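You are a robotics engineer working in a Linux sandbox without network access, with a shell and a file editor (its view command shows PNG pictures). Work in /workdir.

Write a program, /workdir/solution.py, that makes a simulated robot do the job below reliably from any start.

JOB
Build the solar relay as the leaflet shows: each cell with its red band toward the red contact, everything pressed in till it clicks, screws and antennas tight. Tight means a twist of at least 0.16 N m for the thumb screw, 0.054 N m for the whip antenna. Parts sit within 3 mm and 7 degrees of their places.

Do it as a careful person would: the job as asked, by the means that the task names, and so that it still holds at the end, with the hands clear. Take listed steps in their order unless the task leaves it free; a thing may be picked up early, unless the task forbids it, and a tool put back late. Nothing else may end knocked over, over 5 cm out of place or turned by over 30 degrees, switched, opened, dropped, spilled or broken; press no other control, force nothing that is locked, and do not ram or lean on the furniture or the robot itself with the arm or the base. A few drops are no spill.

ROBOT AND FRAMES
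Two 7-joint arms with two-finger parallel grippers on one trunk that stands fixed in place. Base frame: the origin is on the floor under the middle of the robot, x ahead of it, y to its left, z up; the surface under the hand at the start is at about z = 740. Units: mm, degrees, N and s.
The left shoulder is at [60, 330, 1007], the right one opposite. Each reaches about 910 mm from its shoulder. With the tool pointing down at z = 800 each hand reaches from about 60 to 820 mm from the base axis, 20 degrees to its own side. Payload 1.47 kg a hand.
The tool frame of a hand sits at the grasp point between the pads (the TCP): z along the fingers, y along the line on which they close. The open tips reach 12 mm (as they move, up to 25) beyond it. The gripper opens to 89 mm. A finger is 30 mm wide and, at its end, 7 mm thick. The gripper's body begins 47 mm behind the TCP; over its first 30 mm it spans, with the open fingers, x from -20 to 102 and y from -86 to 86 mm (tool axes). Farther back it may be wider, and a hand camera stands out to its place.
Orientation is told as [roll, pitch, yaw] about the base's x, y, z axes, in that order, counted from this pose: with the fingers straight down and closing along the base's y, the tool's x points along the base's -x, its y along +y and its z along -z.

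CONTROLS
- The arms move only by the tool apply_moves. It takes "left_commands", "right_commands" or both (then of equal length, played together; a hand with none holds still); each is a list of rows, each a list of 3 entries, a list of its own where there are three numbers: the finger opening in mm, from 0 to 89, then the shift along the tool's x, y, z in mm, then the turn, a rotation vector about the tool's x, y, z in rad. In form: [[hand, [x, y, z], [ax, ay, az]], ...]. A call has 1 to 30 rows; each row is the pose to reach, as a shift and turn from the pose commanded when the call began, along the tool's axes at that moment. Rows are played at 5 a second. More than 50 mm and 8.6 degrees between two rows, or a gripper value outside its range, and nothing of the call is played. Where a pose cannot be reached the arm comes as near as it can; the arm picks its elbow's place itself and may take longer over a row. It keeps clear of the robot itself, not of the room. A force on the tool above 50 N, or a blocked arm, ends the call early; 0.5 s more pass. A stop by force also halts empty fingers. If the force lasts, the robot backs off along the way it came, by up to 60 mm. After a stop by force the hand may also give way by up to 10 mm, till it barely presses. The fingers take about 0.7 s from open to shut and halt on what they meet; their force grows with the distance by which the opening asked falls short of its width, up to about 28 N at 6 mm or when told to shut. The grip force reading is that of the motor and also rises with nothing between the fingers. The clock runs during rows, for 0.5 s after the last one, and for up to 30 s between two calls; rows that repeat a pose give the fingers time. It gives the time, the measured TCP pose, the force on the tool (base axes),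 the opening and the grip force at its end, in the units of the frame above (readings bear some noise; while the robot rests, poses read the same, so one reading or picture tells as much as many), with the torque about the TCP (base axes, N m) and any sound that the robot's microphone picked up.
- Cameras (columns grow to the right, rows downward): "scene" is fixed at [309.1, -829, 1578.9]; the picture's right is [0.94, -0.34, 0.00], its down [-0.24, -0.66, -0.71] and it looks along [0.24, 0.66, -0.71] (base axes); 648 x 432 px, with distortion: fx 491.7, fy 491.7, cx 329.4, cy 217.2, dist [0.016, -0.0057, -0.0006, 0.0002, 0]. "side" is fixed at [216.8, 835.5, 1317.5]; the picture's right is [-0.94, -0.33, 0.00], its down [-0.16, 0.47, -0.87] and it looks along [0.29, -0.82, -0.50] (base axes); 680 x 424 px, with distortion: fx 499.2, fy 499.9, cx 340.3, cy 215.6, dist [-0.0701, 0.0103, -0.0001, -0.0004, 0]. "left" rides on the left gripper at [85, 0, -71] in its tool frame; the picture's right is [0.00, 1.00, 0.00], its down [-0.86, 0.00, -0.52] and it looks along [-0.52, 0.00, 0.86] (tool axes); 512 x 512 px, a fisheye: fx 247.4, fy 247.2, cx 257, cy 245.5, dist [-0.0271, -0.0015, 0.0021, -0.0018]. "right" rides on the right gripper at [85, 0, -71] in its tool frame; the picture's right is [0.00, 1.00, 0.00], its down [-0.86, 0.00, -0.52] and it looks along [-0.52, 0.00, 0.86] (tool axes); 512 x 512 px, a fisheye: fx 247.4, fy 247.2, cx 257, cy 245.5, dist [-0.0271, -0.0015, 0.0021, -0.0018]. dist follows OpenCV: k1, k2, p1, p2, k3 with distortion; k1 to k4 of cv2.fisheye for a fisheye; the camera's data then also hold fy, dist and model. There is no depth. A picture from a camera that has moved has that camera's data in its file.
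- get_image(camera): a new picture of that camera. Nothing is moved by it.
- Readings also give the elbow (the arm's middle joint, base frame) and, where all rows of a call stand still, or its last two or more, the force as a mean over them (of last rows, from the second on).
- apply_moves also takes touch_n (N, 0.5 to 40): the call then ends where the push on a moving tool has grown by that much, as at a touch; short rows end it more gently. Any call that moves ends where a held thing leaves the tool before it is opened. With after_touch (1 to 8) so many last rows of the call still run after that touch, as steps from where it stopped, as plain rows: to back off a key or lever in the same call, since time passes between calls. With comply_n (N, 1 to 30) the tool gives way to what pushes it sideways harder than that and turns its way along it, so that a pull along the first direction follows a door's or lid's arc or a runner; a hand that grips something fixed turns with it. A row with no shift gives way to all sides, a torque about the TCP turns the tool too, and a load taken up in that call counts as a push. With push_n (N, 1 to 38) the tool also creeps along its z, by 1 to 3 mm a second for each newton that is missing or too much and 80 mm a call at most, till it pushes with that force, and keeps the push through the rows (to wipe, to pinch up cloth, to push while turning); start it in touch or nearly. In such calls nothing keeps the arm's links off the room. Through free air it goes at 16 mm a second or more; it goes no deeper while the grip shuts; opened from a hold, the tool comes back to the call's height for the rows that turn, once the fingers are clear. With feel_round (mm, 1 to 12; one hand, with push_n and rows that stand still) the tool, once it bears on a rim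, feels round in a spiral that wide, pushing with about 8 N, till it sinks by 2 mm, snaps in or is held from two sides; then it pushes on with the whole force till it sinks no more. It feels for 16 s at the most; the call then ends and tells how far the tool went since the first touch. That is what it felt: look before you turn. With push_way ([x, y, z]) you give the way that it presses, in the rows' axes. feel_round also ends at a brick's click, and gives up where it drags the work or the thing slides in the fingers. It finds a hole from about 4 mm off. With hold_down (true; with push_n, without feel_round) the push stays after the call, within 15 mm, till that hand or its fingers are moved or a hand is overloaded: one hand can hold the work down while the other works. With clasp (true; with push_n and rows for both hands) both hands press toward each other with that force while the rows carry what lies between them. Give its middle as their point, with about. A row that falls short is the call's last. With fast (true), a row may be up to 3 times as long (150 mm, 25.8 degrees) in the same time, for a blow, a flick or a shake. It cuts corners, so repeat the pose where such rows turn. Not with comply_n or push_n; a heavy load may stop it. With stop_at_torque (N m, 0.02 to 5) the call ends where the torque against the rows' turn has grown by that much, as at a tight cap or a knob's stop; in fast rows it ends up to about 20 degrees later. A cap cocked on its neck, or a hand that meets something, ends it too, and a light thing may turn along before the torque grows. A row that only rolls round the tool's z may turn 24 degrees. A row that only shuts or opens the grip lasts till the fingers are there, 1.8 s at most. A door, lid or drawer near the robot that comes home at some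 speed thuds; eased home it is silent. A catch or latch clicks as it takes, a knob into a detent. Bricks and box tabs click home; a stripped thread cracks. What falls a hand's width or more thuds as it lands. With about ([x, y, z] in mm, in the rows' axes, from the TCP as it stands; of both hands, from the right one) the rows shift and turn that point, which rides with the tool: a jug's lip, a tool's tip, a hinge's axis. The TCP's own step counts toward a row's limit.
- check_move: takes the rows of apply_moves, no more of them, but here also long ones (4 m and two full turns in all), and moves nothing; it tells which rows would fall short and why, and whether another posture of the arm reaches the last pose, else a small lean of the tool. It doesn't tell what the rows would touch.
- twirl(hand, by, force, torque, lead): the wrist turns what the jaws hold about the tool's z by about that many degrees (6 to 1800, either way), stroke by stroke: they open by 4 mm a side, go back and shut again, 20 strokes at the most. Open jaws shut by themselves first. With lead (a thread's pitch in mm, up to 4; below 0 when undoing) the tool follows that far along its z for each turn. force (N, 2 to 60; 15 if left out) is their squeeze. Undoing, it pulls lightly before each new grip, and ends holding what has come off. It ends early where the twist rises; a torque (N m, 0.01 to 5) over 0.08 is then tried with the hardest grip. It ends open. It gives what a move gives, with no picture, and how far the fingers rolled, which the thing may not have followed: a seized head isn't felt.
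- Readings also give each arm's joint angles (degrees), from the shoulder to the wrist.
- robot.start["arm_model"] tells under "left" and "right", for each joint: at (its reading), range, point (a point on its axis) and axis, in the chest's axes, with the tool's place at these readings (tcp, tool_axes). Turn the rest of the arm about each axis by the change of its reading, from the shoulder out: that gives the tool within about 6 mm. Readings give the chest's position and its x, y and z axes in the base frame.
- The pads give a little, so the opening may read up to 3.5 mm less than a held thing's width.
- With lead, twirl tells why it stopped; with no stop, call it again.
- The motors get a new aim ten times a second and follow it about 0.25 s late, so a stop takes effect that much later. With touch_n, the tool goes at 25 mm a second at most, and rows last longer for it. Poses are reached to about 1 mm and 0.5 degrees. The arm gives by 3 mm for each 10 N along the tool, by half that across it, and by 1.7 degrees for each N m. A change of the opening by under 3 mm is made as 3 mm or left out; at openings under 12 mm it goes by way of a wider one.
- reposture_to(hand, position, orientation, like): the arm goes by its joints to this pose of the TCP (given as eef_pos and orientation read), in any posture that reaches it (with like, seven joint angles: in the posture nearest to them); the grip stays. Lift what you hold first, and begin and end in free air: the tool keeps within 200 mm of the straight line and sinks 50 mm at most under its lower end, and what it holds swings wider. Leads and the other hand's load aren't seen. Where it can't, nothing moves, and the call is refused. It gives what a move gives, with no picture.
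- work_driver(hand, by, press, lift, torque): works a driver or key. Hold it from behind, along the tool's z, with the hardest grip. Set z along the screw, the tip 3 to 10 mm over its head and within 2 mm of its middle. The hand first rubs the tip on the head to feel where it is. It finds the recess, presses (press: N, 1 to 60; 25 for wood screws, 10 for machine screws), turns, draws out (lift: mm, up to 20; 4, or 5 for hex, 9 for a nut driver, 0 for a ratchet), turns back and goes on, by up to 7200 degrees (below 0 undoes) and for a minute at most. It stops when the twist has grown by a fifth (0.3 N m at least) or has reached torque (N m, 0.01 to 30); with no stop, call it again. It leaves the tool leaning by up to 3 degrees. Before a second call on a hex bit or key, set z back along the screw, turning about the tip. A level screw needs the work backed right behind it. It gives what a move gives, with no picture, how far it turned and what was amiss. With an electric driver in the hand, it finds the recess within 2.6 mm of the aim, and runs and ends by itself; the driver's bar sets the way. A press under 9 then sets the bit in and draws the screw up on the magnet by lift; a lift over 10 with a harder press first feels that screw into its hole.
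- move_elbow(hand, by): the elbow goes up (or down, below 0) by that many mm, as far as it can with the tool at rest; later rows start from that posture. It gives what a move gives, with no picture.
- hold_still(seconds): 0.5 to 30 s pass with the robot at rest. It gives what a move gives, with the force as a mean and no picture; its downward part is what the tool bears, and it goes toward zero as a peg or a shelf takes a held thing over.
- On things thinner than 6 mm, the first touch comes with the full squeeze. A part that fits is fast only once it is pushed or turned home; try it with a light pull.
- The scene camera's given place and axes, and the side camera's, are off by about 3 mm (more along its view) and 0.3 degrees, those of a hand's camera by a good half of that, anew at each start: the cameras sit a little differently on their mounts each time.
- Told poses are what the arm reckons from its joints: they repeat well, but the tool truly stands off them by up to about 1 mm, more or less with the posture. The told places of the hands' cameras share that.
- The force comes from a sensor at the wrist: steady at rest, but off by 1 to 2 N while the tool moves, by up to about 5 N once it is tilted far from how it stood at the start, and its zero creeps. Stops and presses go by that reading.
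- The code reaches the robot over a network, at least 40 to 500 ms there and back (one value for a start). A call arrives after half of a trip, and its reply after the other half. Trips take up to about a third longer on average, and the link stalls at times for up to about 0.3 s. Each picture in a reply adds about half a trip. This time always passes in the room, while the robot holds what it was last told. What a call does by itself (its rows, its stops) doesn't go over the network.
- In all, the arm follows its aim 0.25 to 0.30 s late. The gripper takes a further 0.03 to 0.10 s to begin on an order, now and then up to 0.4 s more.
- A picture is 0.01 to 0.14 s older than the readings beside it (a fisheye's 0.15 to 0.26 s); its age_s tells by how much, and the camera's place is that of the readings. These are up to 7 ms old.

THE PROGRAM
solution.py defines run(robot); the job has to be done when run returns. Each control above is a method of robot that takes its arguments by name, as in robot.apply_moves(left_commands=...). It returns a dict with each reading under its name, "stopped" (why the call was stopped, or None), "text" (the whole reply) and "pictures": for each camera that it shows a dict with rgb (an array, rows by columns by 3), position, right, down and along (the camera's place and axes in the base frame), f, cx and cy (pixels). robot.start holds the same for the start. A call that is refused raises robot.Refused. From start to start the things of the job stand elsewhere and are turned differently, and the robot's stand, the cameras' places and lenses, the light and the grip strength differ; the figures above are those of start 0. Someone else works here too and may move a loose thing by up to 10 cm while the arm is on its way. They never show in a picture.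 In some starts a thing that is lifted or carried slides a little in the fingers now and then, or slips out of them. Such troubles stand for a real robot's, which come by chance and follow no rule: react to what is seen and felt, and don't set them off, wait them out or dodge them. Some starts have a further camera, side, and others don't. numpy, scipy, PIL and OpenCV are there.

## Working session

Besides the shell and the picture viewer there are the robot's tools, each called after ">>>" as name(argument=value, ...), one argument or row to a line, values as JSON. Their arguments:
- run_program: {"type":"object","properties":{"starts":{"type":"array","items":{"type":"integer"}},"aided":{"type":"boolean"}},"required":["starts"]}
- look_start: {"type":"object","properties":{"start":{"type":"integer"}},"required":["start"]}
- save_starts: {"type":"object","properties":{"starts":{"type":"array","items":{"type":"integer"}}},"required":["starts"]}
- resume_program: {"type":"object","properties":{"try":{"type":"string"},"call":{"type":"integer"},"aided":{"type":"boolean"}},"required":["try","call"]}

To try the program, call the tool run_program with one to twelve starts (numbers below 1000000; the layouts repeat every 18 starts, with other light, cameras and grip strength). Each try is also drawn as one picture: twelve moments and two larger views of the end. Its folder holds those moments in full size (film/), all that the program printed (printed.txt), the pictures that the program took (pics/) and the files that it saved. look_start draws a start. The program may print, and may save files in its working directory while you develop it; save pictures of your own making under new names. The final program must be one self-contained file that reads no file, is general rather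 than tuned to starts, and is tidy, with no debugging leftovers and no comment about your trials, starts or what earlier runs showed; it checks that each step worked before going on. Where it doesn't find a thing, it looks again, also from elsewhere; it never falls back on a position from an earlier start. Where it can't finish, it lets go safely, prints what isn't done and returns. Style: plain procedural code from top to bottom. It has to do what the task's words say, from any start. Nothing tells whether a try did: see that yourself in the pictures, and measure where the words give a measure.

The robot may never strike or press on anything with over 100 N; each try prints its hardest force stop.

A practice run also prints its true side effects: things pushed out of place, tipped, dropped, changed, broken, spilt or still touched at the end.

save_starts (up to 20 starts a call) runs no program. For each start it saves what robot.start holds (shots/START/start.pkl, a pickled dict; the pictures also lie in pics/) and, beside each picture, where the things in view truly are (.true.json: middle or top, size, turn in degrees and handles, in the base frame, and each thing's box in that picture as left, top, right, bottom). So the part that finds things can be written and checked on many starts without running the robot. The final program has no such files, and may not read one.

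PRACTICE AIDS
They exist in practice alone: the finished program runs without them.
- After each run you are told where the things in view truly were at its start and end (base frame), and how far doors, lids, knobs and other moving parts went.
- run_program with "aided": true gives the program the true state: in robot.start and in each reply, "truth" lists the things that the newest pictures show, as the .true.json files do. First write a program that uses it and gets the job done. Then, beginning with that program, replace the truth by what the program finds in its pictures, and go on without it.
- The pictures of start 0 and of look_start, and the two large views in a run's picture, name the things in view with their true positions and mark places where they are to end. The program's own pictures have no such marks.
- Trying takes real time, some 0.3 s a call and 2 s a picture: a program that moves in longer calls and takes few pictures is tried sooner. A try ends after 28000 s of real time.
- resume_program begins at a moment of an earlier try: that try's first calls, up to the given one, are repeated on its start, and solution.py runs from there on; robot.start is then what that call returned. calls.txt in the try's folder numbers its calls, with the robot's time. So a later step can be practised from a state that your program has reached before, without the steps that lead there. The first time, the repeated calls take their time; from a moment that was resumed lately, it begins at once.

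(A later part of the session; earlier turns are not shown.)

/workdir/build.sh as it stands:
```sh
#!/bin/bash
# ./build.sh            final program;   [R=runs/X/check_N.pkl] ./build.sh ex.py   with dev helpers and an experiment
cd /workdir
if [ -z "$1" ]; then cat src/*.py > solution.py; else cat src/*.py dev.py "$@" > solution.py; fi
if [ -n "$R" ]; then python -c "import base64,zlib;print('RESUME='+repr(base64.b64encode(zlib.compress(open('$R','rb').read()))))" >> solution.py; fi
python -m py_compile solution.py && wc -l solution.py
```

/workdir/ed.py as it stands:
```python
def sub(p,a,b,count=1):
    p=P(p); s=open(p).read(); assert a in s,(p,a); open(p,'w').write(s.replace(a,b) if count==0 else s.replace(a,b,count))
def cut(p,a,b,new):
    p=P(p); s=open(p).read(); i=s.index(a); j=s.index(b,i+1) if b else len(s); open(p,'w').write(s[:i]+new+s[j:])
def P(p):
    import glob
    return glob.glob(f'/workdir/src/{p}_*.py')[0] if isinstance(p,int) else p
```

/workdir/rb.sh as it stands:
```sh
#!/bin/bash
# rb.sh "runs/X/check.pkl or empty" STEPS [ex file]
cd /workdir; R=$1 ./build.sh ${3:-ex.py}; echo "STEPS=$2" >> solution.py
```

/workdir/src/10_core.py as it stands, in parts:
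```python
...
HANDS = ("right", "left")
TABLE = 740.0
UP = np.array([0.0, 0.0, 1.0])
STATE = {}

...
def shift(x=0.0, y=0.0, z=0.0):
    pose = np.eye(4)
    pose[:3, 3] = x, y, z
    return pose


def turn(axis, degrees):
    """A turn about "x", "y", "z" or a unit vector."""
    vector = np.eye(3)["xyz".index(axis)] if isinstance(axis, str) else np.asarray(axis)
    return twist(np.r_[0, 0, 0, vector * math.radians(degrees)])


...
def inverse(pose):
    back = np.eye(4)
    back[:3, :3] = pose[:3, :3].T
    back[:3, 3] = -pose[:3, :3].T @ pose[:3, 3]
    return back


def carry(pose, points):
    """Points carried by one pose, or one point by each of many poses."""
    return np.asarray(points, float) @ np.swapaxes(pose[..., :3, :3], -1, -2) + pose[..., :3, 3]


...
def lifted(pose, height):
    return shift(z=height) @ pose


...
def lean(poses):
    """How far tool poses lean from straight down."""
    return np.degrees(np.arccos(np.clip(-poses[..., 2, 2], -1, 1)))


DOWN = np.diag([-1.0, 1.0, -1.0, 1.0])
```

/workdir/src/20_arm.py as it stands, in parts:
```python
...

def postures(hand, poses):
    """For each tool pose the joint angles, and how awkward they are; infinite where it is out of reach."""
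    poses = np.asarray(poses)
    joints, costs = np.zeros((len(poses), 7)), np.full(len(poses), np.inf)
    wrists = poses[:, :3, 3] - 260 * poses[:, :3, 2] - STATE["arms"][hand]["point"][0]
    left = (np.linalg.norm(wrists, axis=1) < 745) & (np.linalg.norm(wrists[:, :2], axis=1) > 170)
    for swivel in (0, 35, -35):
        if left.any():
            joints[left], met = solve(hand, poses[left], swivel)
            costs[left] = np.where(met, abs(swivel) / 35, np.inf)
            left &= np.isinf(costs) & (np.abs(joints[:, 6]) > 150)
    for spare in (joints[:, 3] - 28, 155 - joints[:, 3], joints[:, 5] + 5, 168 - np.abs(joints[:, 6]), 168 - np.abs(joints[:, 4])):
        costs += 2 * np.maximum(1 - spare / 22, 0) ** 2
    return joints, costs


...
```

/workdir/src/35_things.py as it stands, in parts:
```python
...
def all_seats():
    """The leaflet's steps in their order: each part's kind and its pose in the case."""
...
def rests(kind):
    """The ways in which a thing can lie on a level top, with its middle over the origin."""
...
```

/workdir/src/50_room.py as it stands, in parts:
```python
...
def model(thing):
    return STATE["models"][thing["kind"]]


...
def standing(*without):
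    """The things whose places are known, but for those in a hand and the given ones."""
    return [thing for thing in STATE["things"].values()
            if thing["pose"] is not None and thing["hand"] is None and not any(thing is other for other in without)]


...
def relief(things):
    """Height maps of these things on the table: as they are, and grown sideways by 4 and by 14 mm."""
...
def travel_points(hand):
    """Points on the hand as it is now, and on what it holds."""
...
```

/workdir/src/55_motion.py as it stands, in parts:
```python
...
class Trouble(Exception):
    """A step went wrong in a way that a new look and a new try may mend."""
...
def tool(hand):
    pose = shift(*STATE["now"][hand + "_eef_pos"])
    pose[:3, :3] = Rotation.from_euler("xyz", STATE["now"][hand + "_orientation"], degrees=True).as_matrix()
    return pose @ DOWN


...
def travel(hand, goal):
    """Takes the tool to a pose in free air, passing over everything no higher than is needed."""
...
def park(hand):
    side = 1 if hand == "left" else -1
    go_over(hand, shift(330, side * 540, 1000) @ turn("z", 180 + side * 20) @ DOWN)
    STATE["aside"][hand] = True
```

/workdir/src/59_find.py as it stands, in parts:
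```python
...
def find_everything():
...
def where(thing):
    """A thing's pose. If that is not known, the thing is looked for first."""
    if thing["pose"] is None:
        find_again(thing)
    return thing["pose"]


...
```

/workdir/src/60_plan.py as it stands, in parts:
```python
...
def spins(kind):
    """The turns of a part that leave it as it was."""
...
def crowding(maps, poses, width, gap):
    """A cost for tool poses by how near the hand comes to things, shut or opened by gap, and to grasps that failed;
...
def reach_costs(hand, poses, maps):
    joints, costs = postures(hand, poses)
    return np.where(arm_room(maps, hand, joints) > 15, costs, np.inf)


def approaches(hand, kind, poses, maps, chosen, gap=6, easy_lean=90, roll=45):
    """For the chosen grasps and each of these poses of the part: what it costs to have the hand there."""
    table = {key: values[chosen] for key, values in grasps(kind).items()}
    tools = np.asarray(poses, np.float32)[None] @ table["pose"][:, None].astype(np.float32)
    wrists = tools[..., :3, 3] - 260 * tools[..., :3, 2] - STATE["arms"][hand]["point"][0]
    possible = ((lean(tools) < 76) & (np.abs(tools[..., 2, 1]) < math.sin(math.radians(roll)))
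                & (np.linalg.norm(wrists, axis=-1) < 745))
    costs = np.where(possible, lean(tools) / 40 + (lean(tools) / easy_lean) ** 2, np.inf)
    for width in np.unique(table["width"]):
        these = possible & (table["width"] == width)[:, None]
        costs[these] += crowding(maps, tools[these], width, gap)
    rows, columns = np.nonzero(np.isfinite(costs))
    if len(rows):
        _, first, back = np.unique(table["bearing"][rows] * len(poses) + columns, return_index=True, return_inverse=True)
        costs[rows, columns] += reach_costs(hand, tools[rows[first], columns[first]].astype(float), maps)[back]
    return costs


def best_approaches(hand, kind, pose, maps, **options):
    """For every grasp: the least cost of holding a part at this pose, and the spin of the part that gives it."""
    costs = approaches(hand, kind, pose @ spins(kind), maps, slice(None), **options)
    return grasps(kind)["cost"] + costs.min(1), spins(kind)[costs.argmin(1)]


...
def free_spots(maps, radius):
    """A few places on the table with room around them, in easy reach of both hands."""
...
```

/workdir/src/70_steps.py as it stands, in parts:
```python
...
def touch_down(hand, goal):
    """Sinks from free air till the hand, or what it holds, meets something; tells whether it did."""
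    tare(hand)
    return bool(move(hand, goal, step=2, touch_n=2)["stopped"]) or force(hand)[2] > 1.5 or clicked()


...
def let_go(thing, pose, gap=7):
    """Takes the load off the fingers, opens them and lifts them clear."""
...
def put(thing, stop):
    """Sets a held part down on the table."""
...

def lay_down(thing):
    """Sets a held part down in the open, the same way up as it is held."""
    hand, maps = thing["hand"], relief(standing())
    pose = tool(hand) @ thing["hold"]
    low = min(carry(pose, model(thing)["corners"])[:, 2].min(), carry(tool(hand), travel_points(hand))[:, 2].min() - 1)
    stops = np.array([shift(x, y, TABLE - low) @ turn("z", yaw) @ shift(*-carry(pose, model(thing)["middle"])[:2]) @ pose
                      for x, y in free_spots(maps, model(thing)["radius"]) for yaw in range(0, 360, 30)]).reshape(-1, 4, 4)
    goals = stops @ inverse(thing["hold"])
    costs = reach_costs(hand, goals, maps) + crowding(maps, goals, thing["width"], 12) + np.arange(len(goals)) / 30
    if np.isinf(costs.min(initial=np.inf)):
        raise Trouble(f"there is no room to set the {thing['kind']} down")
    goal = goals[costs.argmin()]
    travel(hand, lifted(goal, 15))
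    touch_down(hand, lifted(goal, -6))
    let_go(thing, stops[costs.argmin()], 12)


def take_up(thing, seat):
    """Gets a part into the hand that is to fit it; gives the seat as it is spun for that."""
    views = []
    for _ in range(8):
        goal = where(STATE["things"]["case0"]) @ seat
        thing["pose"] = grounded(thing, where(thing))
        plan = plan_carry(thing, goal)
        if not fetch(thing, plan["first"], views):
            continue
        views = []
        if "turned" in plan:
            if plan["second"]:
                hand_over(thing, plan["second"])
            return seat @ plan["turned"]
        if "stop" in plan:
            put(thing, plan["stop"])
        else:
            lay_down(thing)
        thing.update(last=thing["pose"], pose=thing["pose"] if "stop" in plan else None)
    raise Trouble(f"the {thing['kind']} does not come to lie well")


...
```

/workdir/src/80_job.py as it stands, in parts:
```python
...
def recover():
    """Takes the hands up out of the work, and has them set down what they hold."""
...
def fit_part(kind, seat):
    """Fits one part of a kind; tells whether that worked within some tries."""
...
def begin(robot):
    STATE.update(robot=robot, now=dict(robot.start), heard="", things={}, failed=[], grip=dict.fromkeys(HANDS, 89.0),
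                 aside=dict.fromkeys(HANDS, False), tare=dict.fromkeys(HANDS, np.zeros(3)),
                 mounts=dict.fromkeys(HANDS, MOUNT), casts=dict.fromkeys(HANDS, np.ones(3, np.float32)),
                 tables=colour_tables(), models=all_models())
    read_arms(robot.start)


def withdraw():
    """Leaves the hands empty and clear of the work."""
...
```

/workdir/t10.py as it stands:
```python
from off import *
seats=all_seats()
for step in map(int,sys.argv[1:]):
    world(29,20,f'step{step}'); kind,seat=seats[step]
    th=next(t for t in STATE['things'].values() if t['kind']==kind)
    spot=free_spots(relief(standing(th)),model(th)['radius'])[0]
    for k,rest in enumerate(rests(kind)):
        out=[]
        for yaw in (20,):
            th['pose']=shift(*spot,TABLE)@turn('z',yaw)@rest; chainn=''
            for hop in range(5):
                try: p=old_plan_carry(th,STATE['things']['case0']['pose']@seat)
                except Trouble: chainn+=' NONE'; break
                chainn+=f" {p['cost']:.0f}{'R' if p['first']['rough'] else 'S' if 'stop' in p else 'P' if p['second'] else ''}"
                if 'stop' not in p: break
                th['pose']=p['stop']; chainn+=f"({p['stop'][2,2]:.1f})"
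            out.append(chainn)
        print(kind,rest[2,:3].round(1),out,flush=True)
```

```bash
cd /workdir && export OMP_NUM_THREADS=1 && cat > e.py <<'E'
from ed import *
sub(10,'STATE = {}','PARKED = np.array([330.0, 540.0, 1000.0])\nSTATE = {}')
sub(20,'''def postures(hand, poses):''','''def within_reach(hand, poses):
    """Whether the wrist has room for these tool poses: not too far or near, and clear of the trunk and the other arm."""
    mirror = np.array([1, 1 if hand == "right" else -1, 1])
    wrists = (poses[..., :3, 3] - 260 * poses[..., :3, 2]) * mirror
    out = wrists - STATE["arms"][hand]["point"][0] * mirror
    return ((np.linalg.norm(out, axis=-1) < 745) & (np.linalg.norm(out[..., :2], axis=-1) > 170)
            & (out[..., 0] > 0.42 * out[..., 1]) & (np.linalg.norm((wrists - PARKED)[..., :2], axis=-1) > 300))


def postures(hand, poses):''')
sub(20,'''    wrists = poses[:, :3, 3] - 260 * poses[:, :3, 2] - STATE["arms"][hand]["point"][0]
    left = (np.linalg.norm(wrists, axis=1) < 745) & (np.linalg.norm(wrists[:, :2], axis=1) > 170)
''','''    left = within_reach(hand, poses)
''')
sub(60,'''    wrists = tools[..., :3, 3] - 260 * tools[..., :3, 2] - STATE["arms"][hand]["point"][0]
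    possible = ((lean(tools) < 76) & (np.abs(tools[..., 2, 1]) < math.sin(math.radians(roll)))
                & (np.linalg.norm(wrists, axis=-1) < 745))
''','''    possible = (lean(tools) < 76) & (np.abs(tools[..., 2, 1]) < math.sin(math.radians(roll))) & within_reach(hand, tools)
''')
sub(55,'shift(330, side * 540, 1000) @','shift(*PARKED * (1, side, 1)) @')
cut(70,'def lay_down','def take_up','''def lay_down(thing):
    """Sets a held part down in the open: the same way up as it is held, or else any way that the hand can."""
    hand, part, maps, grip = thing["hand"], model(thing), relief(standing()), inverse(thing["hold"])
    spots, points = free_spots(maps, part["radius"]), np.r_[part["corners"], carry(grip, travel_points(hand))]
    lying = sorted((rest @ spin for rest in rests(thing["kind"]) for spin in spins(thing["kind"])),
                   key=lambda pose: lean(pose @ grip))
    for pose in (tool(hand) @ thing["hold"], *lying[:2], DOWN @ thing["hold"]):
        heights = carry(pose, points)[:, 2]
        pose = shift(*-carry(pose, part["middle"])[:2], TABLE + 1 - heights.min()) @ pose
        stops = np.array([shift(*spot) @ turn("z", yaw) @ pose for spot in spots for yaw in range(0, 360, 30)])
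        goals = stops.reshape(-1, 4, 4) @ grip
        costs = reach_costs(hand, goals, maps) + crowding(maps, goals, thing["width"], 12) + np.arange(len(goals)) / 30
        if np.isfinite(costs).any() and heights[:len(part["corners"])].min() < heights.min() + 15:
            travel(hand, lifted(goals[costs.argmin()], 15))
            touch_down(hand, lifted(goals[costs.argmin()], -7))
            return let_go(thing, lifted(stops[costs.argmin()], -1), 12)
    raise Trouble(f"there is no room to set the {thing['kind']} down")


''')
E
python e.py; cat > ex5.py <<'E'
def upset(kind,index):
    th=next(t for t in STATE['things'].values() if t['kind']==kind); case=STATE['things']['case0']
    print('UPSET',kind,index)
    try:
        where(th); best=None
        for spot in free_spots(relief(standing(th)),model(th)['radius'])[:2]:
            for yaw in (0,90,180,270):
                stop=shift(*spot,TABLE)@turn('z',yaw)@rests(kind)[index]
                c=min(best_approaches(h,kind,stop,relief(standing(th)),easy_lean=10,roll=12)[0].min() for h in HANDS)
                if best is None or c<best[0]: best=c,stop
        stop=best[1] if np.isfinite(best[0]) else lifted(best[1],8)
        turned=take_up(th,inverse(case['pose'])@stop); put(th,case['pose']@turned)
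        th.update(last=th['pose'],pose=None)
    except Trouble as e: print('upset failed',e); recover()
    print('UPSET done')
def run(robot):
    begin(robot); find_everything(); seats=all_seats()
    chance=np.random.default_rng(int(robot.start['left_eef_pos'][0]*10)+1)
    ups={int(chance.integers(0,4)):int(chance.choice([4,5,6,7])),9:int(chance.choice([1,1,2])),15:int(chance.choice([1,2,3]))}
    if chance.random()<.6: ups[14]=1
    for number in range(16):
        if number in (4,5,6,7,8,10,12,13) or number<4 and number not in ups: continue
        STATE['number']=number
        if number in ups: upset(seats[number][0],ups[number])
        if not fit_part(*seats[number]): print('FAILED',seats[number][0])
    print('ALL DONE'); withdraw(); print('END t',STATE['now']['time'],'cpu',time.process_time()); print('\n'*3000)
E
sed -i 's/world(29,20,/world(28,13,/' t10.py; timeout 550 python t10.py 0 3 9 14 15 2>&1 | cut -c1-120
```

```text
radio [0. 0. 1.] [' 0']
radio [0.  0.6 0.8] [' 1']
radio [ 0.  -0.6  0.8] [' 4']
radio [ 0.  0. -1.] [' 10P']
radio [ 0.   0.7 -0.7] [' 18P']
radio [ 0.  -0.8 -0.6] [' 15P']
radio [-0.9  0.  -0.5] [' 16P']
radio [ 0.9  0.  -0.5] [' 13P']
sensor [0. 0. 1.] [' 1']
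sensor [0.  0.6 0.8] [' 2']
sensor [ 0.  -0.6  0.8] [' 5']
sensor [ 0.  0. -1.] [' 11P']
sensor [ 0.   0.7 -0.7] [' 14S(0.8) 2']
sensor [ 0.  -0.8 -0.6] [' 11S(0.8) 2']
sensor [-0.9  0.  -0.5] [' 16P']
sensor [ 0.9  0.  -0.5] [' 14P']
keeper [0. 0. 1.] [' 0']
keeper [0. 1. 0.] [' 11P']
keeper [ 0.  0. -1.] [' 16P']
panel [0. 0. 1.] [' 1']
panel [ 0.  0. -1.] [' 11P']
vent [0. 0. 1.] [' 1']
vent [0. 1. 0.] [' 8S(0.6) 4']
vent [ 0.  0. -1.] [' 12P']
vent [0.  0.8 0.6] [' 3']
```

```bash
cd /workdir && ./rb.sh "" "[]" ex5.py
```

```text
2370 solution.py
```

>>> run_program(
  starts=[1,2,3,4,9,16],
  aided=true,
)

```text
start 1: the program ran to its end; ended at 2767 s after 1206 calls; force stops 1, the hardest at 50 N; side effects: relay vent is still touched; picture: runs/031_start1/film.png
truly, at the start (base frame, mm): relay case middle [429.0, -157.0, 758.0], turned 22.0 degrees; drying capsule middle [668.0, -179.0, 755.0], turned -58.0 degrees; drying capsule middle [680.0, -50.0, 755.0], turned -109.0 degrees; relay lid middle [542.0, -390.0, 765.0], turned 85.0 degrees; radio module middle [427.0, 123.0, 749.0], turned -127.0 degrees; position module middle [365.0, 22.0, 749.0], turned -108.0 degrees; charger module middle [557.0, 254.0, 750.0], turned -91.0 degrees; sensor module middle [509.0, 232.0, 750.0], turned 172.0 degrees; lithium cell middle [742.0, 230.0, 749.0], turned -176.0 degrees; lithium cell middle [722.0, 7.0, 749.0], turned -84.0 degrees; fuse middle [589.0, -245.0, 743.0], turned 134.0 degrees; cell keeper middle [428.0, -13.0, 746.0], turned 111.0 degrees; cell keeper middle [631.0, -89.0, 746.0], turned 91.0 degrees; thumb screw middle [617.0, -625.0, 751.0], turned -98.0 degrees; thumb screw middle [697.0, -119.0, 751.0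], turned 63.0 degrees; vent cap middle [654.0, -570.0, 749.0], turned 159.0 degrees
truly, at the end (base frame, mm): relay case middle [426.0, -155.0, 758.0], turned 22.0 degrees; drying capsule middle [668.0, -179.0, 755.0], turned -58.0 degrees; drying capsule middle [680.0, -50.0, 755.0], turned -109.0 degrees; relay lid middle [363.0, 297.0, 765.0], turned 52.0 degrees; radio module middle [427.0, 123.0, 749.0], turned -127.0 degrees; position module middle [365.0, 22.0, 749.0], turned -108.0 degrees; charger module middle [456.0, -171.0, 758.0], turned 22.0 degrees; sensor module middle [509.0, 232.0, 750.0], turned 172.0 degrees; lithium cell middle [742.0, 230.0, 749.0], turned -176.0 degrees; lithium cell middle [722.0, 7.0, 749.0], turned -84.0 degrees; fuse middle [589.0, -245.0, 743.0], turned 134.0 degrees; cell keeper middle [428.0, -13.0, 746.0], turned 111.0 degrees; cell keeper middle [372.0, -153.0, 773.0], turned 22.0 degrees; thumb screw middle [617.0, -625.0, 751.0], turned -98.0 degrees; thumb screw middle [697.0, -119.0, 751.0], turned 63.0 degrees; vent cap middle [442.0, 368.0, 923.0], turned -145.0 degrees

start 2: the program ran to its end; ended at 2193 s after 1199 calls; force stops 0; side effects: none; picture: runs/031_start2/film.png
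truly, at the start (base frame, mm): relay case middle [627.0, -243.0, 758.0], turned 89.0 degrees; drying capsule middle [753.0, -187.0, 755.0], turned -87.0 degrees; drying capsule middle [537.0, -305.0, 755.0], turned -24.0 degrees; relay lid middle [378.0, -448.0, 765.0], turned 78.0 degrees; radio module middle [613.0, 161.0, 749.0], turned -124.0 degrees; position module middle [502.0, -403.0, 749.0], turned -154.0 degrees; charger module middle [754.0, 82.0, 750.0], turned -174.0 degrees; sensor module middle [489.0, -175.0, 750.0], turned 68.0 degrees; lithium cell middle [626.0, 106.0, 749.0], turned 108.0 degrees; lithium cell middle [463.0, 127.0, 749.0], turned -39.0 degrees; fuse middle [544.0, -44.0, 749.0], turned 16.0 degrees; cell keeper middle [402.0, 32.0, 746.0], turned -149.0 degrees; cell keeper middle [386.0, 124.0, 746.0], turned 155.0 degrees; thumb screw middle [867.0, -601.0, 751.0], turned 44.0 degrees; thumb screw middle [747.0, -499.0, 751.0], turned -62.0 degrees; vent cap middle [548.0, -550.0, 749.0], turned 12.0 degrees
truly, at the end (base frame, mm): relay case middle [622.0, -249.0, 758.0], turned 86.0 degrees; drying capsule middle [753.0, -187.0, 755.0], turned -87.0 degrees; drying capsule middle [537.0, -305.0, 755.0], turned -24.0 degrees; relay lid middle [310.0, -177.0, 765.0], turned 93.0 degrees; radio module middle [613.0, 161.0, 749.0], turned -124.0 degrees; position module middle [502.0, -403.0, 749.0], turned -154.0 degrees; charger module middle [754.0, 82.0, 750.0], turned -174.0 degrees; sensor module middle [652.0, -185.0, 759.0], turned 86.0 degrees; lithium cell middle [626.0, 106.0, 749.0], turned 108.0 degrees; lithium cell middle [463.0, 127.0, 749.0], turned -39.0 degrees; fuse middle [544.0, -44.0, 749.0],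 turned 16.0 degrees; cell keeper middle [402.0, 32.0, 746.0], turned -149.0 degrees; cell keeper middle [596.0, -297.0, 773.0], turned -94.0 degrees; thumb screw middle [867.0, -601.0, 751.0], turned 44.0 degrees; thumb screw middle [747.0, -499.0, 751.0], turned -62.0 degrees; vent cap middle [263.0, -174.0, 786.0], turned 103.0 degrees

start 3: the program ran to its end; ended at 1444 s after 720 calls; force stops 1, the hardest at 50 N; side effects: none; picture: runs/031_start3/film.png
truly, at the start (base frame, mm): relay case middle [448.0, -171.0, 758.0], turned 84.0 degrees; drying capsule middle [653.0, -59.0, 755.0], turned -178.0 degrees; drying capsule middle [436.0, 120.0, 755.0], turned 21.0 degrees; relay lid middle [546.0, -462.0, 765.0], turned -101.0 degrees; radio module middle [704.0, -25.0, 749.0], turned 41.0 degrees; position module middle [371.0, 57.0, 749.0], turned 86.0 degrees; charger module middle [667.0, -134.0, 750.0], turned 59.0 degrees; sensor module middle [862.0, 117.0, 750.0], turned -52.0 degrees; lithium cell middle [599.0, 261.0, 749.0], turned -98.0 degrees; lithium cell middle [683.0, 330.0, 749.0], turned -114.0 degrees; fuse middle [434.0, -10.0, 743.0], turned -180.0 degrees; cell keeper middle [720.0, 210.0, 746.0], turned 129.0 degrees; cell keeper middle [730.0, 24.0, 746.0], turned 4.0 degrees; thumb screw middle [609.0, -112.0, 751.0], turned -111.0 degrees; thumb screw middle [572.0, -179.0, 751.0], turned -20.0 degrees; vent cap middle [728.0, -529.0, 749.0], turned 51.0 degrees
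truly, at the end (base frame, mm): relay case middle [446.0, -172.0, 758.0], turned 84.0 degrees; drying capsule middle [653.0, -59.0, 755.0], turned -178.0 degrees; drying capsule middle [436.0, 120.0, 755.0], turned 21.0 degrees; relay lid middle [446.0, -172.0, 785.0], turned 84.0 degrees; radio module middle [704.0, -25.0, 749.0], turned 41.0 degrees; position module middle [371.0, 57.0, 749.0], turned 86.0 degrees; charger module middle [474.0, -153.0, 759.0], turned 84.0 degrees; sensor module middle [862.0, 117.0, 750.0], turned -52.0 degrees; lithium cell middle [599.0, 261.0, 749.0], turned -98.0 degrees; lithium cell middle [683.0, 330.0, 749.0], turned -114.0 degrees; fuse middle [434.0, -10.0, 743.0], turned -180.0 degrees; cell keeper middle [419.0, -218.0, 773.0], turned 84.0 degrees; cell keeper middle [730.0, 24.0, 746.0], turned 4.0 degrees; thumb screw middle [609.0, -112.0, 751.0], turned -111.0 degrees; thumb screw middle [572.0, -179.0, 751.0], turned -20.0 degrees; vent cap middle [399.0, -166.0, 805.0], turned -93.0 degrees

start 4: the program ran to its end; ended at 2002 s after 1001 calls; force stops 0; side effects: none; picture: runs/031_start4/film.png
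truly, at the start (base frame, mm): relay case middle [479.0, -176.0, 758.0], turned -42.0 degrees; drying capsule middle [767.0, 258.0, 755.0], turned 39.0 degrees; drying capsule middle [404.0, -24.0, 755.0], turned 135.0 degrees; relay lid middle [582.0, -427.0, 765.0], turned -90.0 degrees; radio module middle [577.0, 8.0, 755.0], turned -9.0 degrees; position module middle [782.0, 136.0, 749.0], turned 147.0 degrees; charger module middle [692.0, 211.0, 750.0], turned -56.0 degrees; sensor module middle [477.0, 331.0, 750.0], turned -38.0 degrees; lithium cell middle [713.0, -159.0, 749.0], turned 161.0 degrees; lithium cell middle [700.0, 124.0, 749.0], turned -35.0 degrees; fuse middle [639.0, 251.0, 743.0], turned -13.0 degrees; cell keeper middle [600.0, 222.0, 746.0], turned -84.0 degrees; cell keeper middle [391.0, 150.0, 746.0], turned -81.0 degrees; thumb screw middle [712.0, -321.0, 751.0], turned 12.0 degrees; thumb screw middle [459.0, -350.0, 751.0], turned 22.0 degrees; vent cap middle [889.0, -557.0, 749.0], turned 109.0 degrees
truly, at the end (base frame, mm): relay case middle [476.0, -175.0, 758.0], turned -42.0 degrees; drying capsule middle [767.0, 258.0, 755.0], turned 39.0 degrees; drying capsule middle [404.0, -24.0, 755.0], turned 135.0 degrees; relay lid middle [362.0, 217.0, 765.0], turned -53.0 degrees; radio module middle [577.0, 8.0, 755.0], turned -9.0 degrees; position module middle [782.0, 136.0, 749.0], turned 147.0 degrees; charger module middle [692.0, 211.0, 750.0], turned -56.0 degrees; sensor module middle [507.0, -239.0, 758.0], turned -42.0 degrees; lithium cell middle [713.0, -159.0, 749.0], turned 161.0 degrees; lithium cell middle [700.0, 124.0, 749.0], turned -35.0 degrees; fuse middle [639.0, 251.0, 743.0], turned -13.0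 degrees; cell keeper middle [600.0, 222.0, 746.0], turned -84.0 degrees; cell keeper middle [455.0, -126.0, 773.0], turned 138.0 degrees; thumb screw middle [712.0, -321.0, 751.0], turned 12.0 degrees; thumb screw middle [459.0, -350.0, 751.0], turned 22.0 degrees; vent cap middle [339.0, -567.0, 749.0], turned 112.0 degrees

start 9: the program ran to its end; ended at 2125 s after 917 calls; force stops 0; side effects: none; picture: runs/031_start9/film.png
truly, at the start (base frame, mm): relay case middle [504.0, -182.0, 758.0], turned 179.0 degrees; drying capsule middle [650.0, -61.0, 755.0], turned 59.0 degrees; drying capsule middle [706.0, -198.0, 755.0], turned 18.0 degrees; relay lid middle [408.0, -407.0, 765.0], turned -74.0 degrees; radio module middle [689.0, 184.0, 749.0], turned 56.0 degrees; position module middle [780.0, 151.0, 749.0], turned 106.0 degrees; charger module middle [756.0, 86.0, 750.0], turned 26.0 degrees; sensor module middle [605.0, 290.0, 750.0], turned -95.0 degrees; lithium cell middle [703.0, -40.0, 749.0], turned -150.0 degrees; lithium cell middle [575.0, 220.0, 753.0], turned -169.0 degrees; fuse middle [436.0, -79.0, 743.0], turned -81.0 degrees; cell keeper middle [545.0, -51.0, 746.0], turned -174.0 degrees; cell keeper middle [446.0, 263.0, 746.0], turned 62.0 degrees; thumb screw middle [730.0, -272.0, 751.0], turned 20.0 degrees; thumb screw middle [724.0, -577.0, 751.0], turned -103.0 degrees; vent cap middle [643.0, -284.0, 749.0], turned 86.0 degrees
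truly, at the end (base frame, mm): relay case middle [571.0, -179.0, 758.0], turned -165.0 degrees; drying capsule middle [650.0, -61.0, 755.0], turned 59.0 degrees; drying capsule middle [673.0, -75.0, 748.0], turned 147.0 degrees; relay lid middle [610.0, -176.0, 785.0], turned 175.0 degrees; radio module middle [689.0, 184.0, 749.0], turned 56.0 degrees; position module middle [780.0, 151.0, 749.0], turned 106.0 degrees; charger module middle [756.0, 86.0, 750.0], turned 26.0 degrees; sensor module middle [500.0, -171.0, 758.0], turned -165.0 degrees; lithium cell middle [703.0, -40.0, 749.0], turned -150.0 degrees; lithium cell middle [575.0, 220.0, 753.0], turned -169.0 degrees; fuse middle [436.0, -79.0, 743.0], turned -81.0 degrees; cell keeper middle [624.0, -188.0, 773.0], turned -165.0 degrees; cell keeper middle [446.0, 263.0, 746.0], turned 62.0 degrees; thumb screw middle [796.0, -134.0, 751.0], turned -170.0 degrees; thumb screw middle [724.0, -577.0, 751.0], turned -103.0 degrees; vent cap middle [652.0, -229.0, 752.0], turned -40.0 degrees

start 16: the program ran to its end; ended at 2361 s after 1027 calls; force stops 1, the hardest at 52 N; side effects: none; picture: runs/031_start16/film.png
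truly, at the start (base frame, mm): relay case middle [458.0, -69.0, 758.0], turned 168.0 degrees; drying capsule middle [480.0, 145.0, 748.0], turned -90.0 degrees; drying capsule middle [457.0, 46.0, 755.0], turned 175.0 degrees; relay lid middle [588.0, -378.0, 765.0], turned -78.0 degrees; radio module middle [686.0, -164.0, 749.0], turned 39.0 degrees; position module middle [702.0, -105.0, 749.0], turned 60.0 degrees; charger module middle [382.0, 55.0, 750.0], turned -105.0 degrees; sensor module middle [414.0, 124.0, 750.0], turned -161.0 degrees; lithium cell middle [409.0, 187.0, 749.0], turned -61.0 degrees; lithium cell middle [775.0, 329.0, 749.0], turned -4.0 degrees; fuse middle [691.0, -217.0, 743.0], turned -31.0 degrees; cell keeper middle [515.0, 275.0, 746.0], turned -107.0 degrees; cell keeper middle [793.0, 174.0, 746.0], turned 98.0 degrees; thumb screw middle [557.0, -203.0, 751.0], turned -1.0 degrees; thumb screw middle [390.0, -219.0, 751.0], turned 153.0 degrees; vent cap middle [740.0, -257.0, 749.0], turned 17.0 degrees
truly, at the end (base frame, mm): relay case middle [450.0, -74.0, 758.0], turned 168.0 degrees; drying capsule middle [480.0, 145.0, 748.0], turned -90.0 degrees; drying capsule middle [457.0, 46.0, 755.0], turned 175.0 degrees; relay lid middle [693.0, -294.0, 772.0], turned -102.0 degrees; radio module middle [690.0, -169.0, 750.0], turned 39.0 degrees; position module middle [702.0, -105.0, 749.0], turned 60.0 degrees; charger module middle [382.0, 55.0, 750.0], turned -105.0 degrees; sensor module middle [421.0, -472.0, 750.0], turned -1.0 degrees; lithium cell middle [409.0, 187.0, 749.0], turned -61.0 degrees; lithium cell middle [775.0, 329.0, 749.0], turned -4.0 degrees; fuse middle [691.0, -217.0, 743.0], turned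 -31.0 degrees; cell keeper middle [515.0, 275.0, 746.0], turned -107.0 degrees; cell keeper middle [494.0, -106.0, 773.0], turned 168.0 degrees; thumb screw middle [557.0, -203.0, 751.0], turned -1.0 degrees; thumb screw middle [390.0, -219.0, 751.0], turned 153.0 degrees; vent cap middle [717.0, -253.0, 749.0], turned -10.0 degrees
```

```bash
cd /workdir; for s in 1 2 3 4 9 16; do echo "== $s"; grep -v '^$' runs/031_start$s/printed.txt | grep -E '^UPSET [a-z]+ [0-9]|upset failed|Trouble|FAILED|REFUSED|passed its|other arm' | cut -c1-70 | sed 's/Trouble: the //' | uniq -c | awk '{$1=($1>1?$1"x":""); printf "%s |", $0} END{print ""}' | cut -c1-1100; done
```

```text
== 1
 UPSET charger 7 |3x REFUSED reposture_to was refused: it found no way there; nothing | UPSET keeper 1 | UPSET panel 1 |4x REFUSED reposture_to was refused: it found no way there; nothing | panel0 does not go home | arm falls short of its goal | Trouble: there is no clear way | fingers met something on their way to the panel | Trouble: there is no clear way | arm falls short of its goal |3x panel0 is not where it was | Trouble: there is no clear way | FAILED panel | UPSET vent 2 | REFUSED reposture_to was refused: it found no way there; nothing | case0 is not where it was |2x case0 is nowhere to be seen | >> reposture_to stopped (right hand): the force on the tool passe | a swing was stopped: stopped (right hand): the force on the tool passe |7x case0 is nowhere to be seen | FAILED vent |3x case0 is nowhere to be seen |
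== 2
 UPSET sensor 4 |3x REFUSED reposture_to was refused: it found no way there; nothing | UPSET keeper 1 | UPSET panel 1 | panel0 does not go home | panel0 is stuck | panel0 does not go home | arm falls short of its goal | fingers met something on their way to the panel | arm falls short of its goal |4x panel0 is not where it was | FAILED panel | UPSET vent 3 | REFUSED reposture_to was refused: it found no way there; nothing |4x case0 is not where it was | case0 is nowhere to be seen | vent0 does not go home |4x vent0 is nowhere to be seen | FAILED vent |
== 3
 UPSET charger 6 |2x REFUSED reposture_to was refused: it found no way there; nothing | charger0 slipped out of the fingers | REFUSED reposture_to was refused: it found no way there; nothing | UPSET keeper 1 | panel0 does not go home | UPSET vent 1 | >> apply_moves stopped in row 1 (right hand): the force on the to | vent0 is not between the fingers |2x fingers missed the vent | vent0 is not between the fingers | vent0 does not find its seat | vent0 slipped out of the fingers | vent0 does not go home | Trouble: there is no clear way | vent0 does not go home | fingers met something on their way to the vent | FAILED vent |
== 4
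 UPSET sensor 6 | upset failed the sensor0 slipped out of the fingers | UPSET keeper 2 |2x REFUSED reposture_to was refused: it found no way there; nothing | UPSET panel 1 |2x REFUSED reposture_to was refused: it found no way there; nothing | arm falls short of its goal | panel0 is not where it was | fingers met something on their way to the panel |2x panel0 is not where it was | fingers met something on their way to the panel | panel0 is not where it was | arm falls short of its goal | panel0 is not where it was | Trouble: a pose is out of reach | FAILED panel | UPSET vent 3 | case0 is not where it was |9x case0 is nowhere to be seen | FAILED vent |
== 9
 UPSET sensor 5 | upset failed the fingers met something on their way to the sensor | UPSET keeper 1 | UPSET panel 1 | REFUSED reposture_to was refused: it found no way there; nothing |2x panel0 slipped out of the fingers | panel0 does not go home | panel0 is stuck | arm falls short of its goal | panel0 is not where it was | arm falls short of its goal |2x panel0 is not where it was | fingers met something on their way to the panel | FAILED panel | UPSET vent 2 | upset failed a move was stopped: stopped in row 1 (right hand): the he |2x vent0 is not where it was | fingers missed the vent | vent0 is not where it was |6x vent0 is nowhere to be seen | FAILED vent |
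== 16
 UPSET sensor 4 |10x Trouble: there is no clear way | FAILED sensor | UPSET keeper 1 | keeper0 does not find its seat | UPSET panel 1 | panel0 does not go home | arm falls short of its goal |2x panel0 is not where it was | fingers met something on their way to the panel | panel0 is not where it was | fingers met something on their way to the panel | arm falls short of its goal | panel0 is not where it was | fingers met something on their way to the panel | FAILED panel | UPSET vent 1 | >> apply_moves stopped in row 3 (right hand): the force on the to | upset failed a move was stopped: stopped in row 3 (right hand): the fo | vent0 is not where it was | vent0 is nowhere to be seen | vent0 is not where it was |3x vent0 is nowhere to be seen |3x vent0 is not where it was | vent0 is nowhere to be seen | FAILED vent |
```

```bash
cd /workdir && grep -v '^$' runs/031_start3/printed.txt | awk '/^panel0/{p=1} /^UPSET vent/{p=0} p' | cut -c1-150 | head -42; echo ....; grep -v '^$' runs/031_start2/printed.txt | awk '/^UPSET panel/{p=1} /^UPSET vent/{p=0} p' | grep -v '  case #' | cut -c1-150 | head -48
```

```text
panel0 left cost 2.2 lean 10 w 56.0 at [754.9 82.2 748.6]  t 555.9 call 273 cpu 146
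   search #60 panel0 2.07 [-0.3 1 0.7 -0.3 -0.8 -0.3] up [0 0 1] 
   shut 56.0 [-0.2 -0.2 0.1] F [0.5 0.4 0.4] open 56.0 t 578.7
   hold #61 [0.1 0 -0.8 0 0 0] 
   case #61 [-0.1 -1.4 -0.2 -0.2 0.1 0.1] ERR [0.2 -0.2 0.2] 0 tilt 0
     >> apply_moves heard: snap
   hold #62 [0 0 -0.1 0 0 0] 
   case #62 [0.2 -0.3 0.1 -0.3 0 0] ERR [0.4 -0.1 0.3] 0 tilt 0
   over lean 10 [0.4 -2.4 -6.2] F [-7.5 7.8 28.6] open 55.7 t 593.1
   touch [0.4 -1.9 -6.3] F [7.8 -7.2 -27.8] open 55.7 t 594.5
   touch [0.1 -2.2 16.5] F [0.4 -0.2 0.7] open 0.0 t 603.1
   press 12  [-0.1 -1.8 16.2] F [1.7 -1.8 11] open 0.0 t 605.3
   press 24  [-0.1 -1.6 16.1] F [-0.8 2.3 24.9] open 0.0 t 607.5
   press 30  [-0.4 -1.1 15.8] F [2.9 -3.1 31] open 0.0 t 609.7
   press 38  [-0.5 -1.1 15.7] F [0.2 0.5 37.4] open 0.0 t 611.9
   press 1  [2.3 -3.2 16.6] F [-1 0.4 3.3] open 0.0 t 614.0
Trouble: the panel0 does not go home
   search #64 panel0 1.54 [446.7 -170.8 809.5] up [0 0 1] 
panel0 right cost 0.3 lean 0 w 56.0 at [446.7 -170.8 809.5]  t 629.6 call 312 cpu 152
   search #66 panel0 1.44 [0.1 1.6 -0.5 -0.9 -0.2 0] up [0 0 1] 
   shut 56.0 [-0.4 0.3 0.5] F [-0.1 0 0.7] open 56.0 t 652.3
   hold #67 [0 0 -0.3 0 0 0] 
   case #67 [-1.7 4.8 0 0 0 0.2] ERR [-4.1 -1.8 0.3] 1 tilt 0
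   hold #68 [0 0 -0.5 0 0 0] 
   case #68 [1 -3 1 0 0.2 -0.3] ERR [-1 -1.1 1.3] 0 tilt 0
   over lean 1 [0.8 0.8 -6.2] F [-5.6 1.9 30.6] open 56.0 t 661.9
   touch [0.7 0.8 -6.2] F [4.9 -1.8 -29.9] open 56.0 t 663.1
   touch [0.2 0.6 11.5] F [-0.1 -0.3 0.7] open 0.0 t 671.2
   press 10  [-0.1 0.5 11.3] F [0.9 -1 12.6] open 0.0 t 673.4
   press 21  [-0.3 0.4 11.2] F [-0.2 2.2 23.8] open 0.0 t 675.6
   press 30  [-0.4 0.5 11.2] F [1 -0.7 33.7] open 0.0 t 677.8
   press 38  [-0.6 0.5 11.1] F [1.7 0.3 43.1] open 0.0 t 680.0
   press 1  [2.1 1.3 11.5] F [-1.5 -0.6 3.5] open 0.0 t 682.2
   seen #69 
....
UPSET panel 1
panel0 right cost 10.8 lean 0 w 56.0 at [702.7 -33.3 748.7] PASS t 391.5 call 210 cpu 140
   search #49 panel0 1.77 [1.9 1.6 0.4 -1 0.7 -0.1] up [0 0 1] 
   shut 56.0 [0.3 0.1 0] F [-0.3 0.2 0.5] open 56.0 t 411.4
   pass #51 [2.9 -1.1 -1.6 0 -0.6 -0.1] 
   shut 30.4 [0.3 -0.1 0] F [-0.1 0.4 0.5] open 30.4 t 432.6
   hold #52 [0 0 -0.8 0 0 0] 
   touch [0.1 0.4 3.7] F [0.2 0.6 0.5] open 30.4 t 448.2
UPSET done
   search #54 panel0 1.68 [362 -169.2 749.5] up [0 0 -1] 
panel0 left cost 11.2 lean 1 w 30.7 at [362 -169.2 749.2] PASS t 460.6 call 248 cpu 150
   search #56 panel0 1.86 [0.4 -0.3 -1.1 0.3 1.2 -0.1] up [0 0 -1] 
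   shut 30.4 [-0.9 0.1 0.8] F [0 0 0] open 30.4 t 484.2
   pass #58 [2.3 1.1 -1.2 0 0.2 0] 
   shut 56.0 [0.6 -0.7 0] F [1 0 0.4] open 56.0 t 503.8
   hold #59 [0 -0.1 -1.2 0 0 0] 
   hold #60 [0 0 0 0 0 0] 
     >> apply_moves heard: snap
   over lean 0 [0.8 1.1 -5.8] F [-14.4 3.5 29.2] open 56.0 t 520.1
   touch [0.7 0.9 -5.9] F [11.3 -1 -28.8] open 56.0 t 521.2
   touch [1.5 0.2 13.1] F [-0.4 -0.2 0.3] open 0.0 t 529.9
   press 11  [1.1 0.1 13.1] F [0.8 -0.1 11.7] open 0.0 t 532.0
   press 23  [0.7 0.1 13.1] F [1.1 -0.5 24] open 0.0 t 534.1
   press 32  [0.3 0 12.9] F [1.2 0.2 33.8] open 0.0 t 536.1
   press 38  [0.2 0 12.9] F [-0.8 0 40.7] open 0.0 t 538.2
   press 1  [2.1 0.3 13.2] F [-2.1 0.5 3.2] open 0.0 t 540.3
Trouble: the panel0 does not go home
   search #62 panel0 1.36 [626.9 -242.7 809.4] up [0 0 1] 
panel0 right cost 0.1 lean 0 w 56.0 at [626.9 -242.7 809.4]  t 549.3 call 300 cpu 159
   search #64 panel0 1.48 [-0.3 0.3 -0.9 0.5 -0.1 0.1] up [0 0 1] 
   shut 56.0 [-0.5 0.1 0.2] F [0 -0.2 0.2] open 56.0 t 567.8
Trouble: the panel0 is stuck
   search #66 panel0 1.53 [626.4 -242.1 809.1] up [0 0 1] 
panel0 right cost 5.1 lean 0 w 56.0 at [626.4 -242.1 809.1]  t 580.1 call 319 cpu 164
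   search #68 panel0 1.49 [0 0.5 -0.4 -0.3 0.1 0.1] up [0 0 1] 
   shut 56.0 [0.1 0.1 0.3] F [-0.2 -0.1 0.1] open 56.0 t 597.0
   hold #69 [0 0 -0.4 0 0 0] 
   hold #70 [0 0 0 0 0 0] 
   over lean 0 [0 1.1 -5] F [-8.3 5.2 10] open 56.0 t 605.6
   touch [0 0.8 -5] F [9 -4.3 -9.1] open 56.0 t 606.9
   NO touch [-0.1 0.4 8.5] F [-0.2 0.3 0.1] open 0.0 t 614.9
   press 11  [-1.4 0 5.6] F [1.9 0.3 11.2] open 0.0 t 617.0
   press 1  [-0.6 0.4 5.9] F [-0.9 -0.8 2.3] open 0.0 t 619.1
Trouble: the panel0 does not go home
   search #72 panel0 1.13 [629.8 -223.6 808.7] up [0 0 1] 
panel0 right cost 2.7 lean 0 w 56.0 at [629.8 -223.6 808.7]  t 627.2 call 352 cpu 170
   search #74 panel0 0.95 [-1.1 -20 -0.1 -0.1 -0.1 -0.1] up [0 0 1] 
panel0 right cost 5.1 lean 0 w 56.0 at [628.7 -243.6 805.1]  t 634.8 call 357 cpu 172
```

```bash
cd /workdir && cat hs.sh | head -20; ./hs.sh '028' 'panel vent' 2>&1 | cut -c1-140 | head -24; grep -v '^$' runs/031_start16/printed.txt | awk '/^UPSET sensor/{p=1} /^UPSET keeper/{p=0} p' | grep -v '  case #' | cut -c1-150 | head -16
```

```text
#!/bin/bash
# hs.sh 'runglob' kinds... : heights while inserting
g=$1; shift
for k in "$@"; do echo $k; for f in runs/${g}_*/printed.txt; do grep -v '^$' $f | awk -v k=$k '/^[a-z]+[0-9] (left|right)/{p=($1 ~ k)} p&&/over lean/{if(s)print s; s=""; q=1} p&&q&&/heard: snap/{s=s "*"} p&&q&&/^   (touch|press|NO touch)/&&!/press 1 /{t=$0; gsub(/^[^\[]*\[/,"",t); gsub(/\].*/,"",t); split(t,a," "); s=s ($0~/feel/?" f":$0~/comply/?" c":$0~/NO/?"N":$0~/touch/?"":" ") a[3]} /twirl|Trouble/{if(q&&/Trouble|nothing/)s=s" BAD"; q=0} END{if(s)print s}'; done | paste -sd'|'; done
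panel vent
awk: fatal: cannot open file `/^[a-z]+[0-9] (left|right)/{p=($1 ~ k)} p&&/over lean/{if(s)print s; s=""; q=1} p&&q&&/heard: snap/{s=s "*"} p
awk: fatal: cannot open file `/^[a-z]+[0-9] (left|right)/{p=($1 ~ k)} p&&/over lean/{if(s)print s; s=""; q=1} p&&q&&/heard: snap/{s=s "*"} p
awk: fatal: cannot open file `/^[a-z]+[0-9] (left|right)/{p=($1 ~ k)} p&&/over lean/{if(s)print s; s=""; q=1} p&&q&&/heard: snap/{s=s "*"} p
awk: fatal: cannot open file `/^[a-z]+[0-9] (left|right)/{p=($1 ~ k)} p&&/over lean/{if(s)print s; s=""; q=1} p&&q&&/heard: snap/{s=s "*"} p
awk: fatal: cannot open file `/^[a-z]+[0-9] (left|right)/{p=($1 ~ k)} p&&/over lean/{if(s)print s; s=""; q=1} p&&q&&/heard: snap/{s=s "*"} p
awk: fatal: cannot open file `/^[a-z]+[0-9] (left|right)/{p=($1 ~ k)} p&&/over lean/{if(s)print s; s=""; q=1} p&&q&&/heard: snap/{s=s "*"} p
awk: fatal: cannot open file `/^[a-z]+[0-9] (left|right)/{p=($1 ~ k)} p&&/over lean/{if(s)print s; s=""; q=1} p&&q&&/heard: snap/{s=s "*"} p
awk: fatal: cannot open file `/^[a-z]+[0-9] (left|right)/{p=($1 ~ k)} p&&/over lean/{if(s)print s; s=""; q=1} p&&q&&/heard: snap/{s=s "*"} p

UPSET sensor 4
sensor0 left cost 21.8 lean 0 w 14 at [414.4 123.9 749.8] STOP t 47.0 call 26 cpu 80
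   search #14 sensor0 1.94 [-0.2 0.5 0.6 0.1 0.1 -0.5] up [0 0 1] ERR [0.2 0.3 0.4] 0 tilt 0
   shut 14.0 [0.2 0 0.1] F [0.1 0 0] open 14.0 t 96.0
   hold #15 [0 0 -0.1 0 0 0] ERR [0.4 0 0.1] 35 tilt 35
   touch [-0.3 -0.5 4.2] F [-0.2 0 0] open 14.0 t 106.0
sensor0 left cost 17.4 lean 25 w 14 at [630 -35 750.7] PASS t 108.6 call 44 cpu 86
   search #17 sensor0 1.07 [0.1 0.1 1.2 -0.5 0.3 -0.3] up [0 -0.6 0.8] ERR [0.1 0.1 1.8] 34 tilt 32
   shut 14.0 [0.3 -0.2 2.9] F [0.7 -0.1 1.7] open 14.0 t 126.7
   pass #19 [1 -1 0.9 0.1 -11.1 0.1] ERR [1.1 -0.9 0.4] 165 tilt 123
   shut 28.0 [0.1 -0.8 0.1] F [-0.4 -0.1 -0.1] open 28.0 t 150.7
   hold #20 [0 0 -0.2 0 0 0] ERR [0.6 0.9 0.8] 147 tilt 131
   touch [0 -1 4.6] F [-0.2 -0.5 0.9] open 28.0 t 167.0
UPSET done
   search #22 sensor0 1.56 [359.5 293.8 751.8] up [0 0.7 -0.7] ERR [0.5 -0.2 -0.2] 147 tilt 130
sensor0 left cost 14.2 lean 32 w 28 at [359.5 293.8 752.1] STOP t 182.0 call 85 cpu 94
```

```bash
cd /workdir && ./hs.sh '02[89]' panel vent 2>&1 | cut -c1-700; grep -v '^$' runs/031_start16/printed.txt | awk '/^UPSET done/{p=1} /^UPSET keeper/{p=0} p' | grep -v '  case #' | cut -c1-150 | head -12; ls runs/031_start16 | grep check | head
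```

```text
panel
10.3 4.3 3.5* 2|3.7 2.5* 1.4|7.6 2.9* 1.7|9.8 4 3.5 2.6* -1.9|6.7 3.1* 1.5|8.7 3.4* 2.2|7.2 2.9 2* 0.7|5.2 4.7* 3.4|10.2 3.6 3.1* 2.4 BAD|4.4* 1.8|9 3.3 2.7 1.5* -1.9|5.7 3.7* 2.3|9.7 3.8 3.4* 2.2
vent
2.1* 0.8|2.6 2.1* 0.3|5.7 2.1* 1|4.2 0.7* -0.5|2.4 1.9* 0.7|3.1* 1.8|5.1 2.4 2* 0.7|2.1 1.5* -0.4|2 1.5* -1.2 BAD|2.3 1.8* -0.5 -0.6|1.9 1.1* -1.6|4.9 1.5* 0.6|4.1 0.4 0.2* -0.9
UPSET done
   search #22 sensor0 1.56 [359.5 293.8 751.8] up [0 0.7 -0.7] ERR [0.5 -0.2 -0.2] 147 tilt 130
sensor0 left cost 14.2 lean 32 w 28 at [359.5 293.8 752.1] STOP t 182.0 call 85 cpu 94
   search #24 sensor0 0.80 [0 0.1 0.1 -0.4 134.6 119.5] up [0 -0.8 -0.7] ERR [0.5 -0.1 0.3] 100 tilt 130
sensor0 left cost 14.2 lean 31 w 28 at [359.5 293.9 754.4] STOP t 195.5 call 91 cpu 98
   search #26 sensor0 0.86 [-0.1 0.2 -2.2 -0.9 -0.2 0.3] up [0 -0.8 -0.6] ERR [0.4 0 0.1] 101 tilt 130
   shut 28.0 [0.3 0 0.5] F [0 -0.2 0] open 28.0 t 215.9
   hold #27 [1.1 0 -0.5 0 0 0] ERR [-0.3 1.8 1.4] 179 tilt 35
   touch [1 0 4.9] F [0 -0.1 0.7] open 28.0 t 226.9
sensor0 right cost 1.8 lean 35 w 14 at [420 -470 750.7]  t 229.7 call 109 cpu 101
Trouble: there is no clear way
sensor0 right cost 3.3 lean 35 w 18 at [420 -470 750.7]  t 233.2 call 111 cpu 102
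check_0079_step0.pkl
check_0177_step0.pkl
check_0203_keeper0_over.pkl
check_0257_keeper0_over.pkl
check_0264_step1.pkl
check_0281_lid0_over.pkl
check_0321_step2.pkl
check_0359_panel0_over.pkl
check_0565_step2.pkl
```

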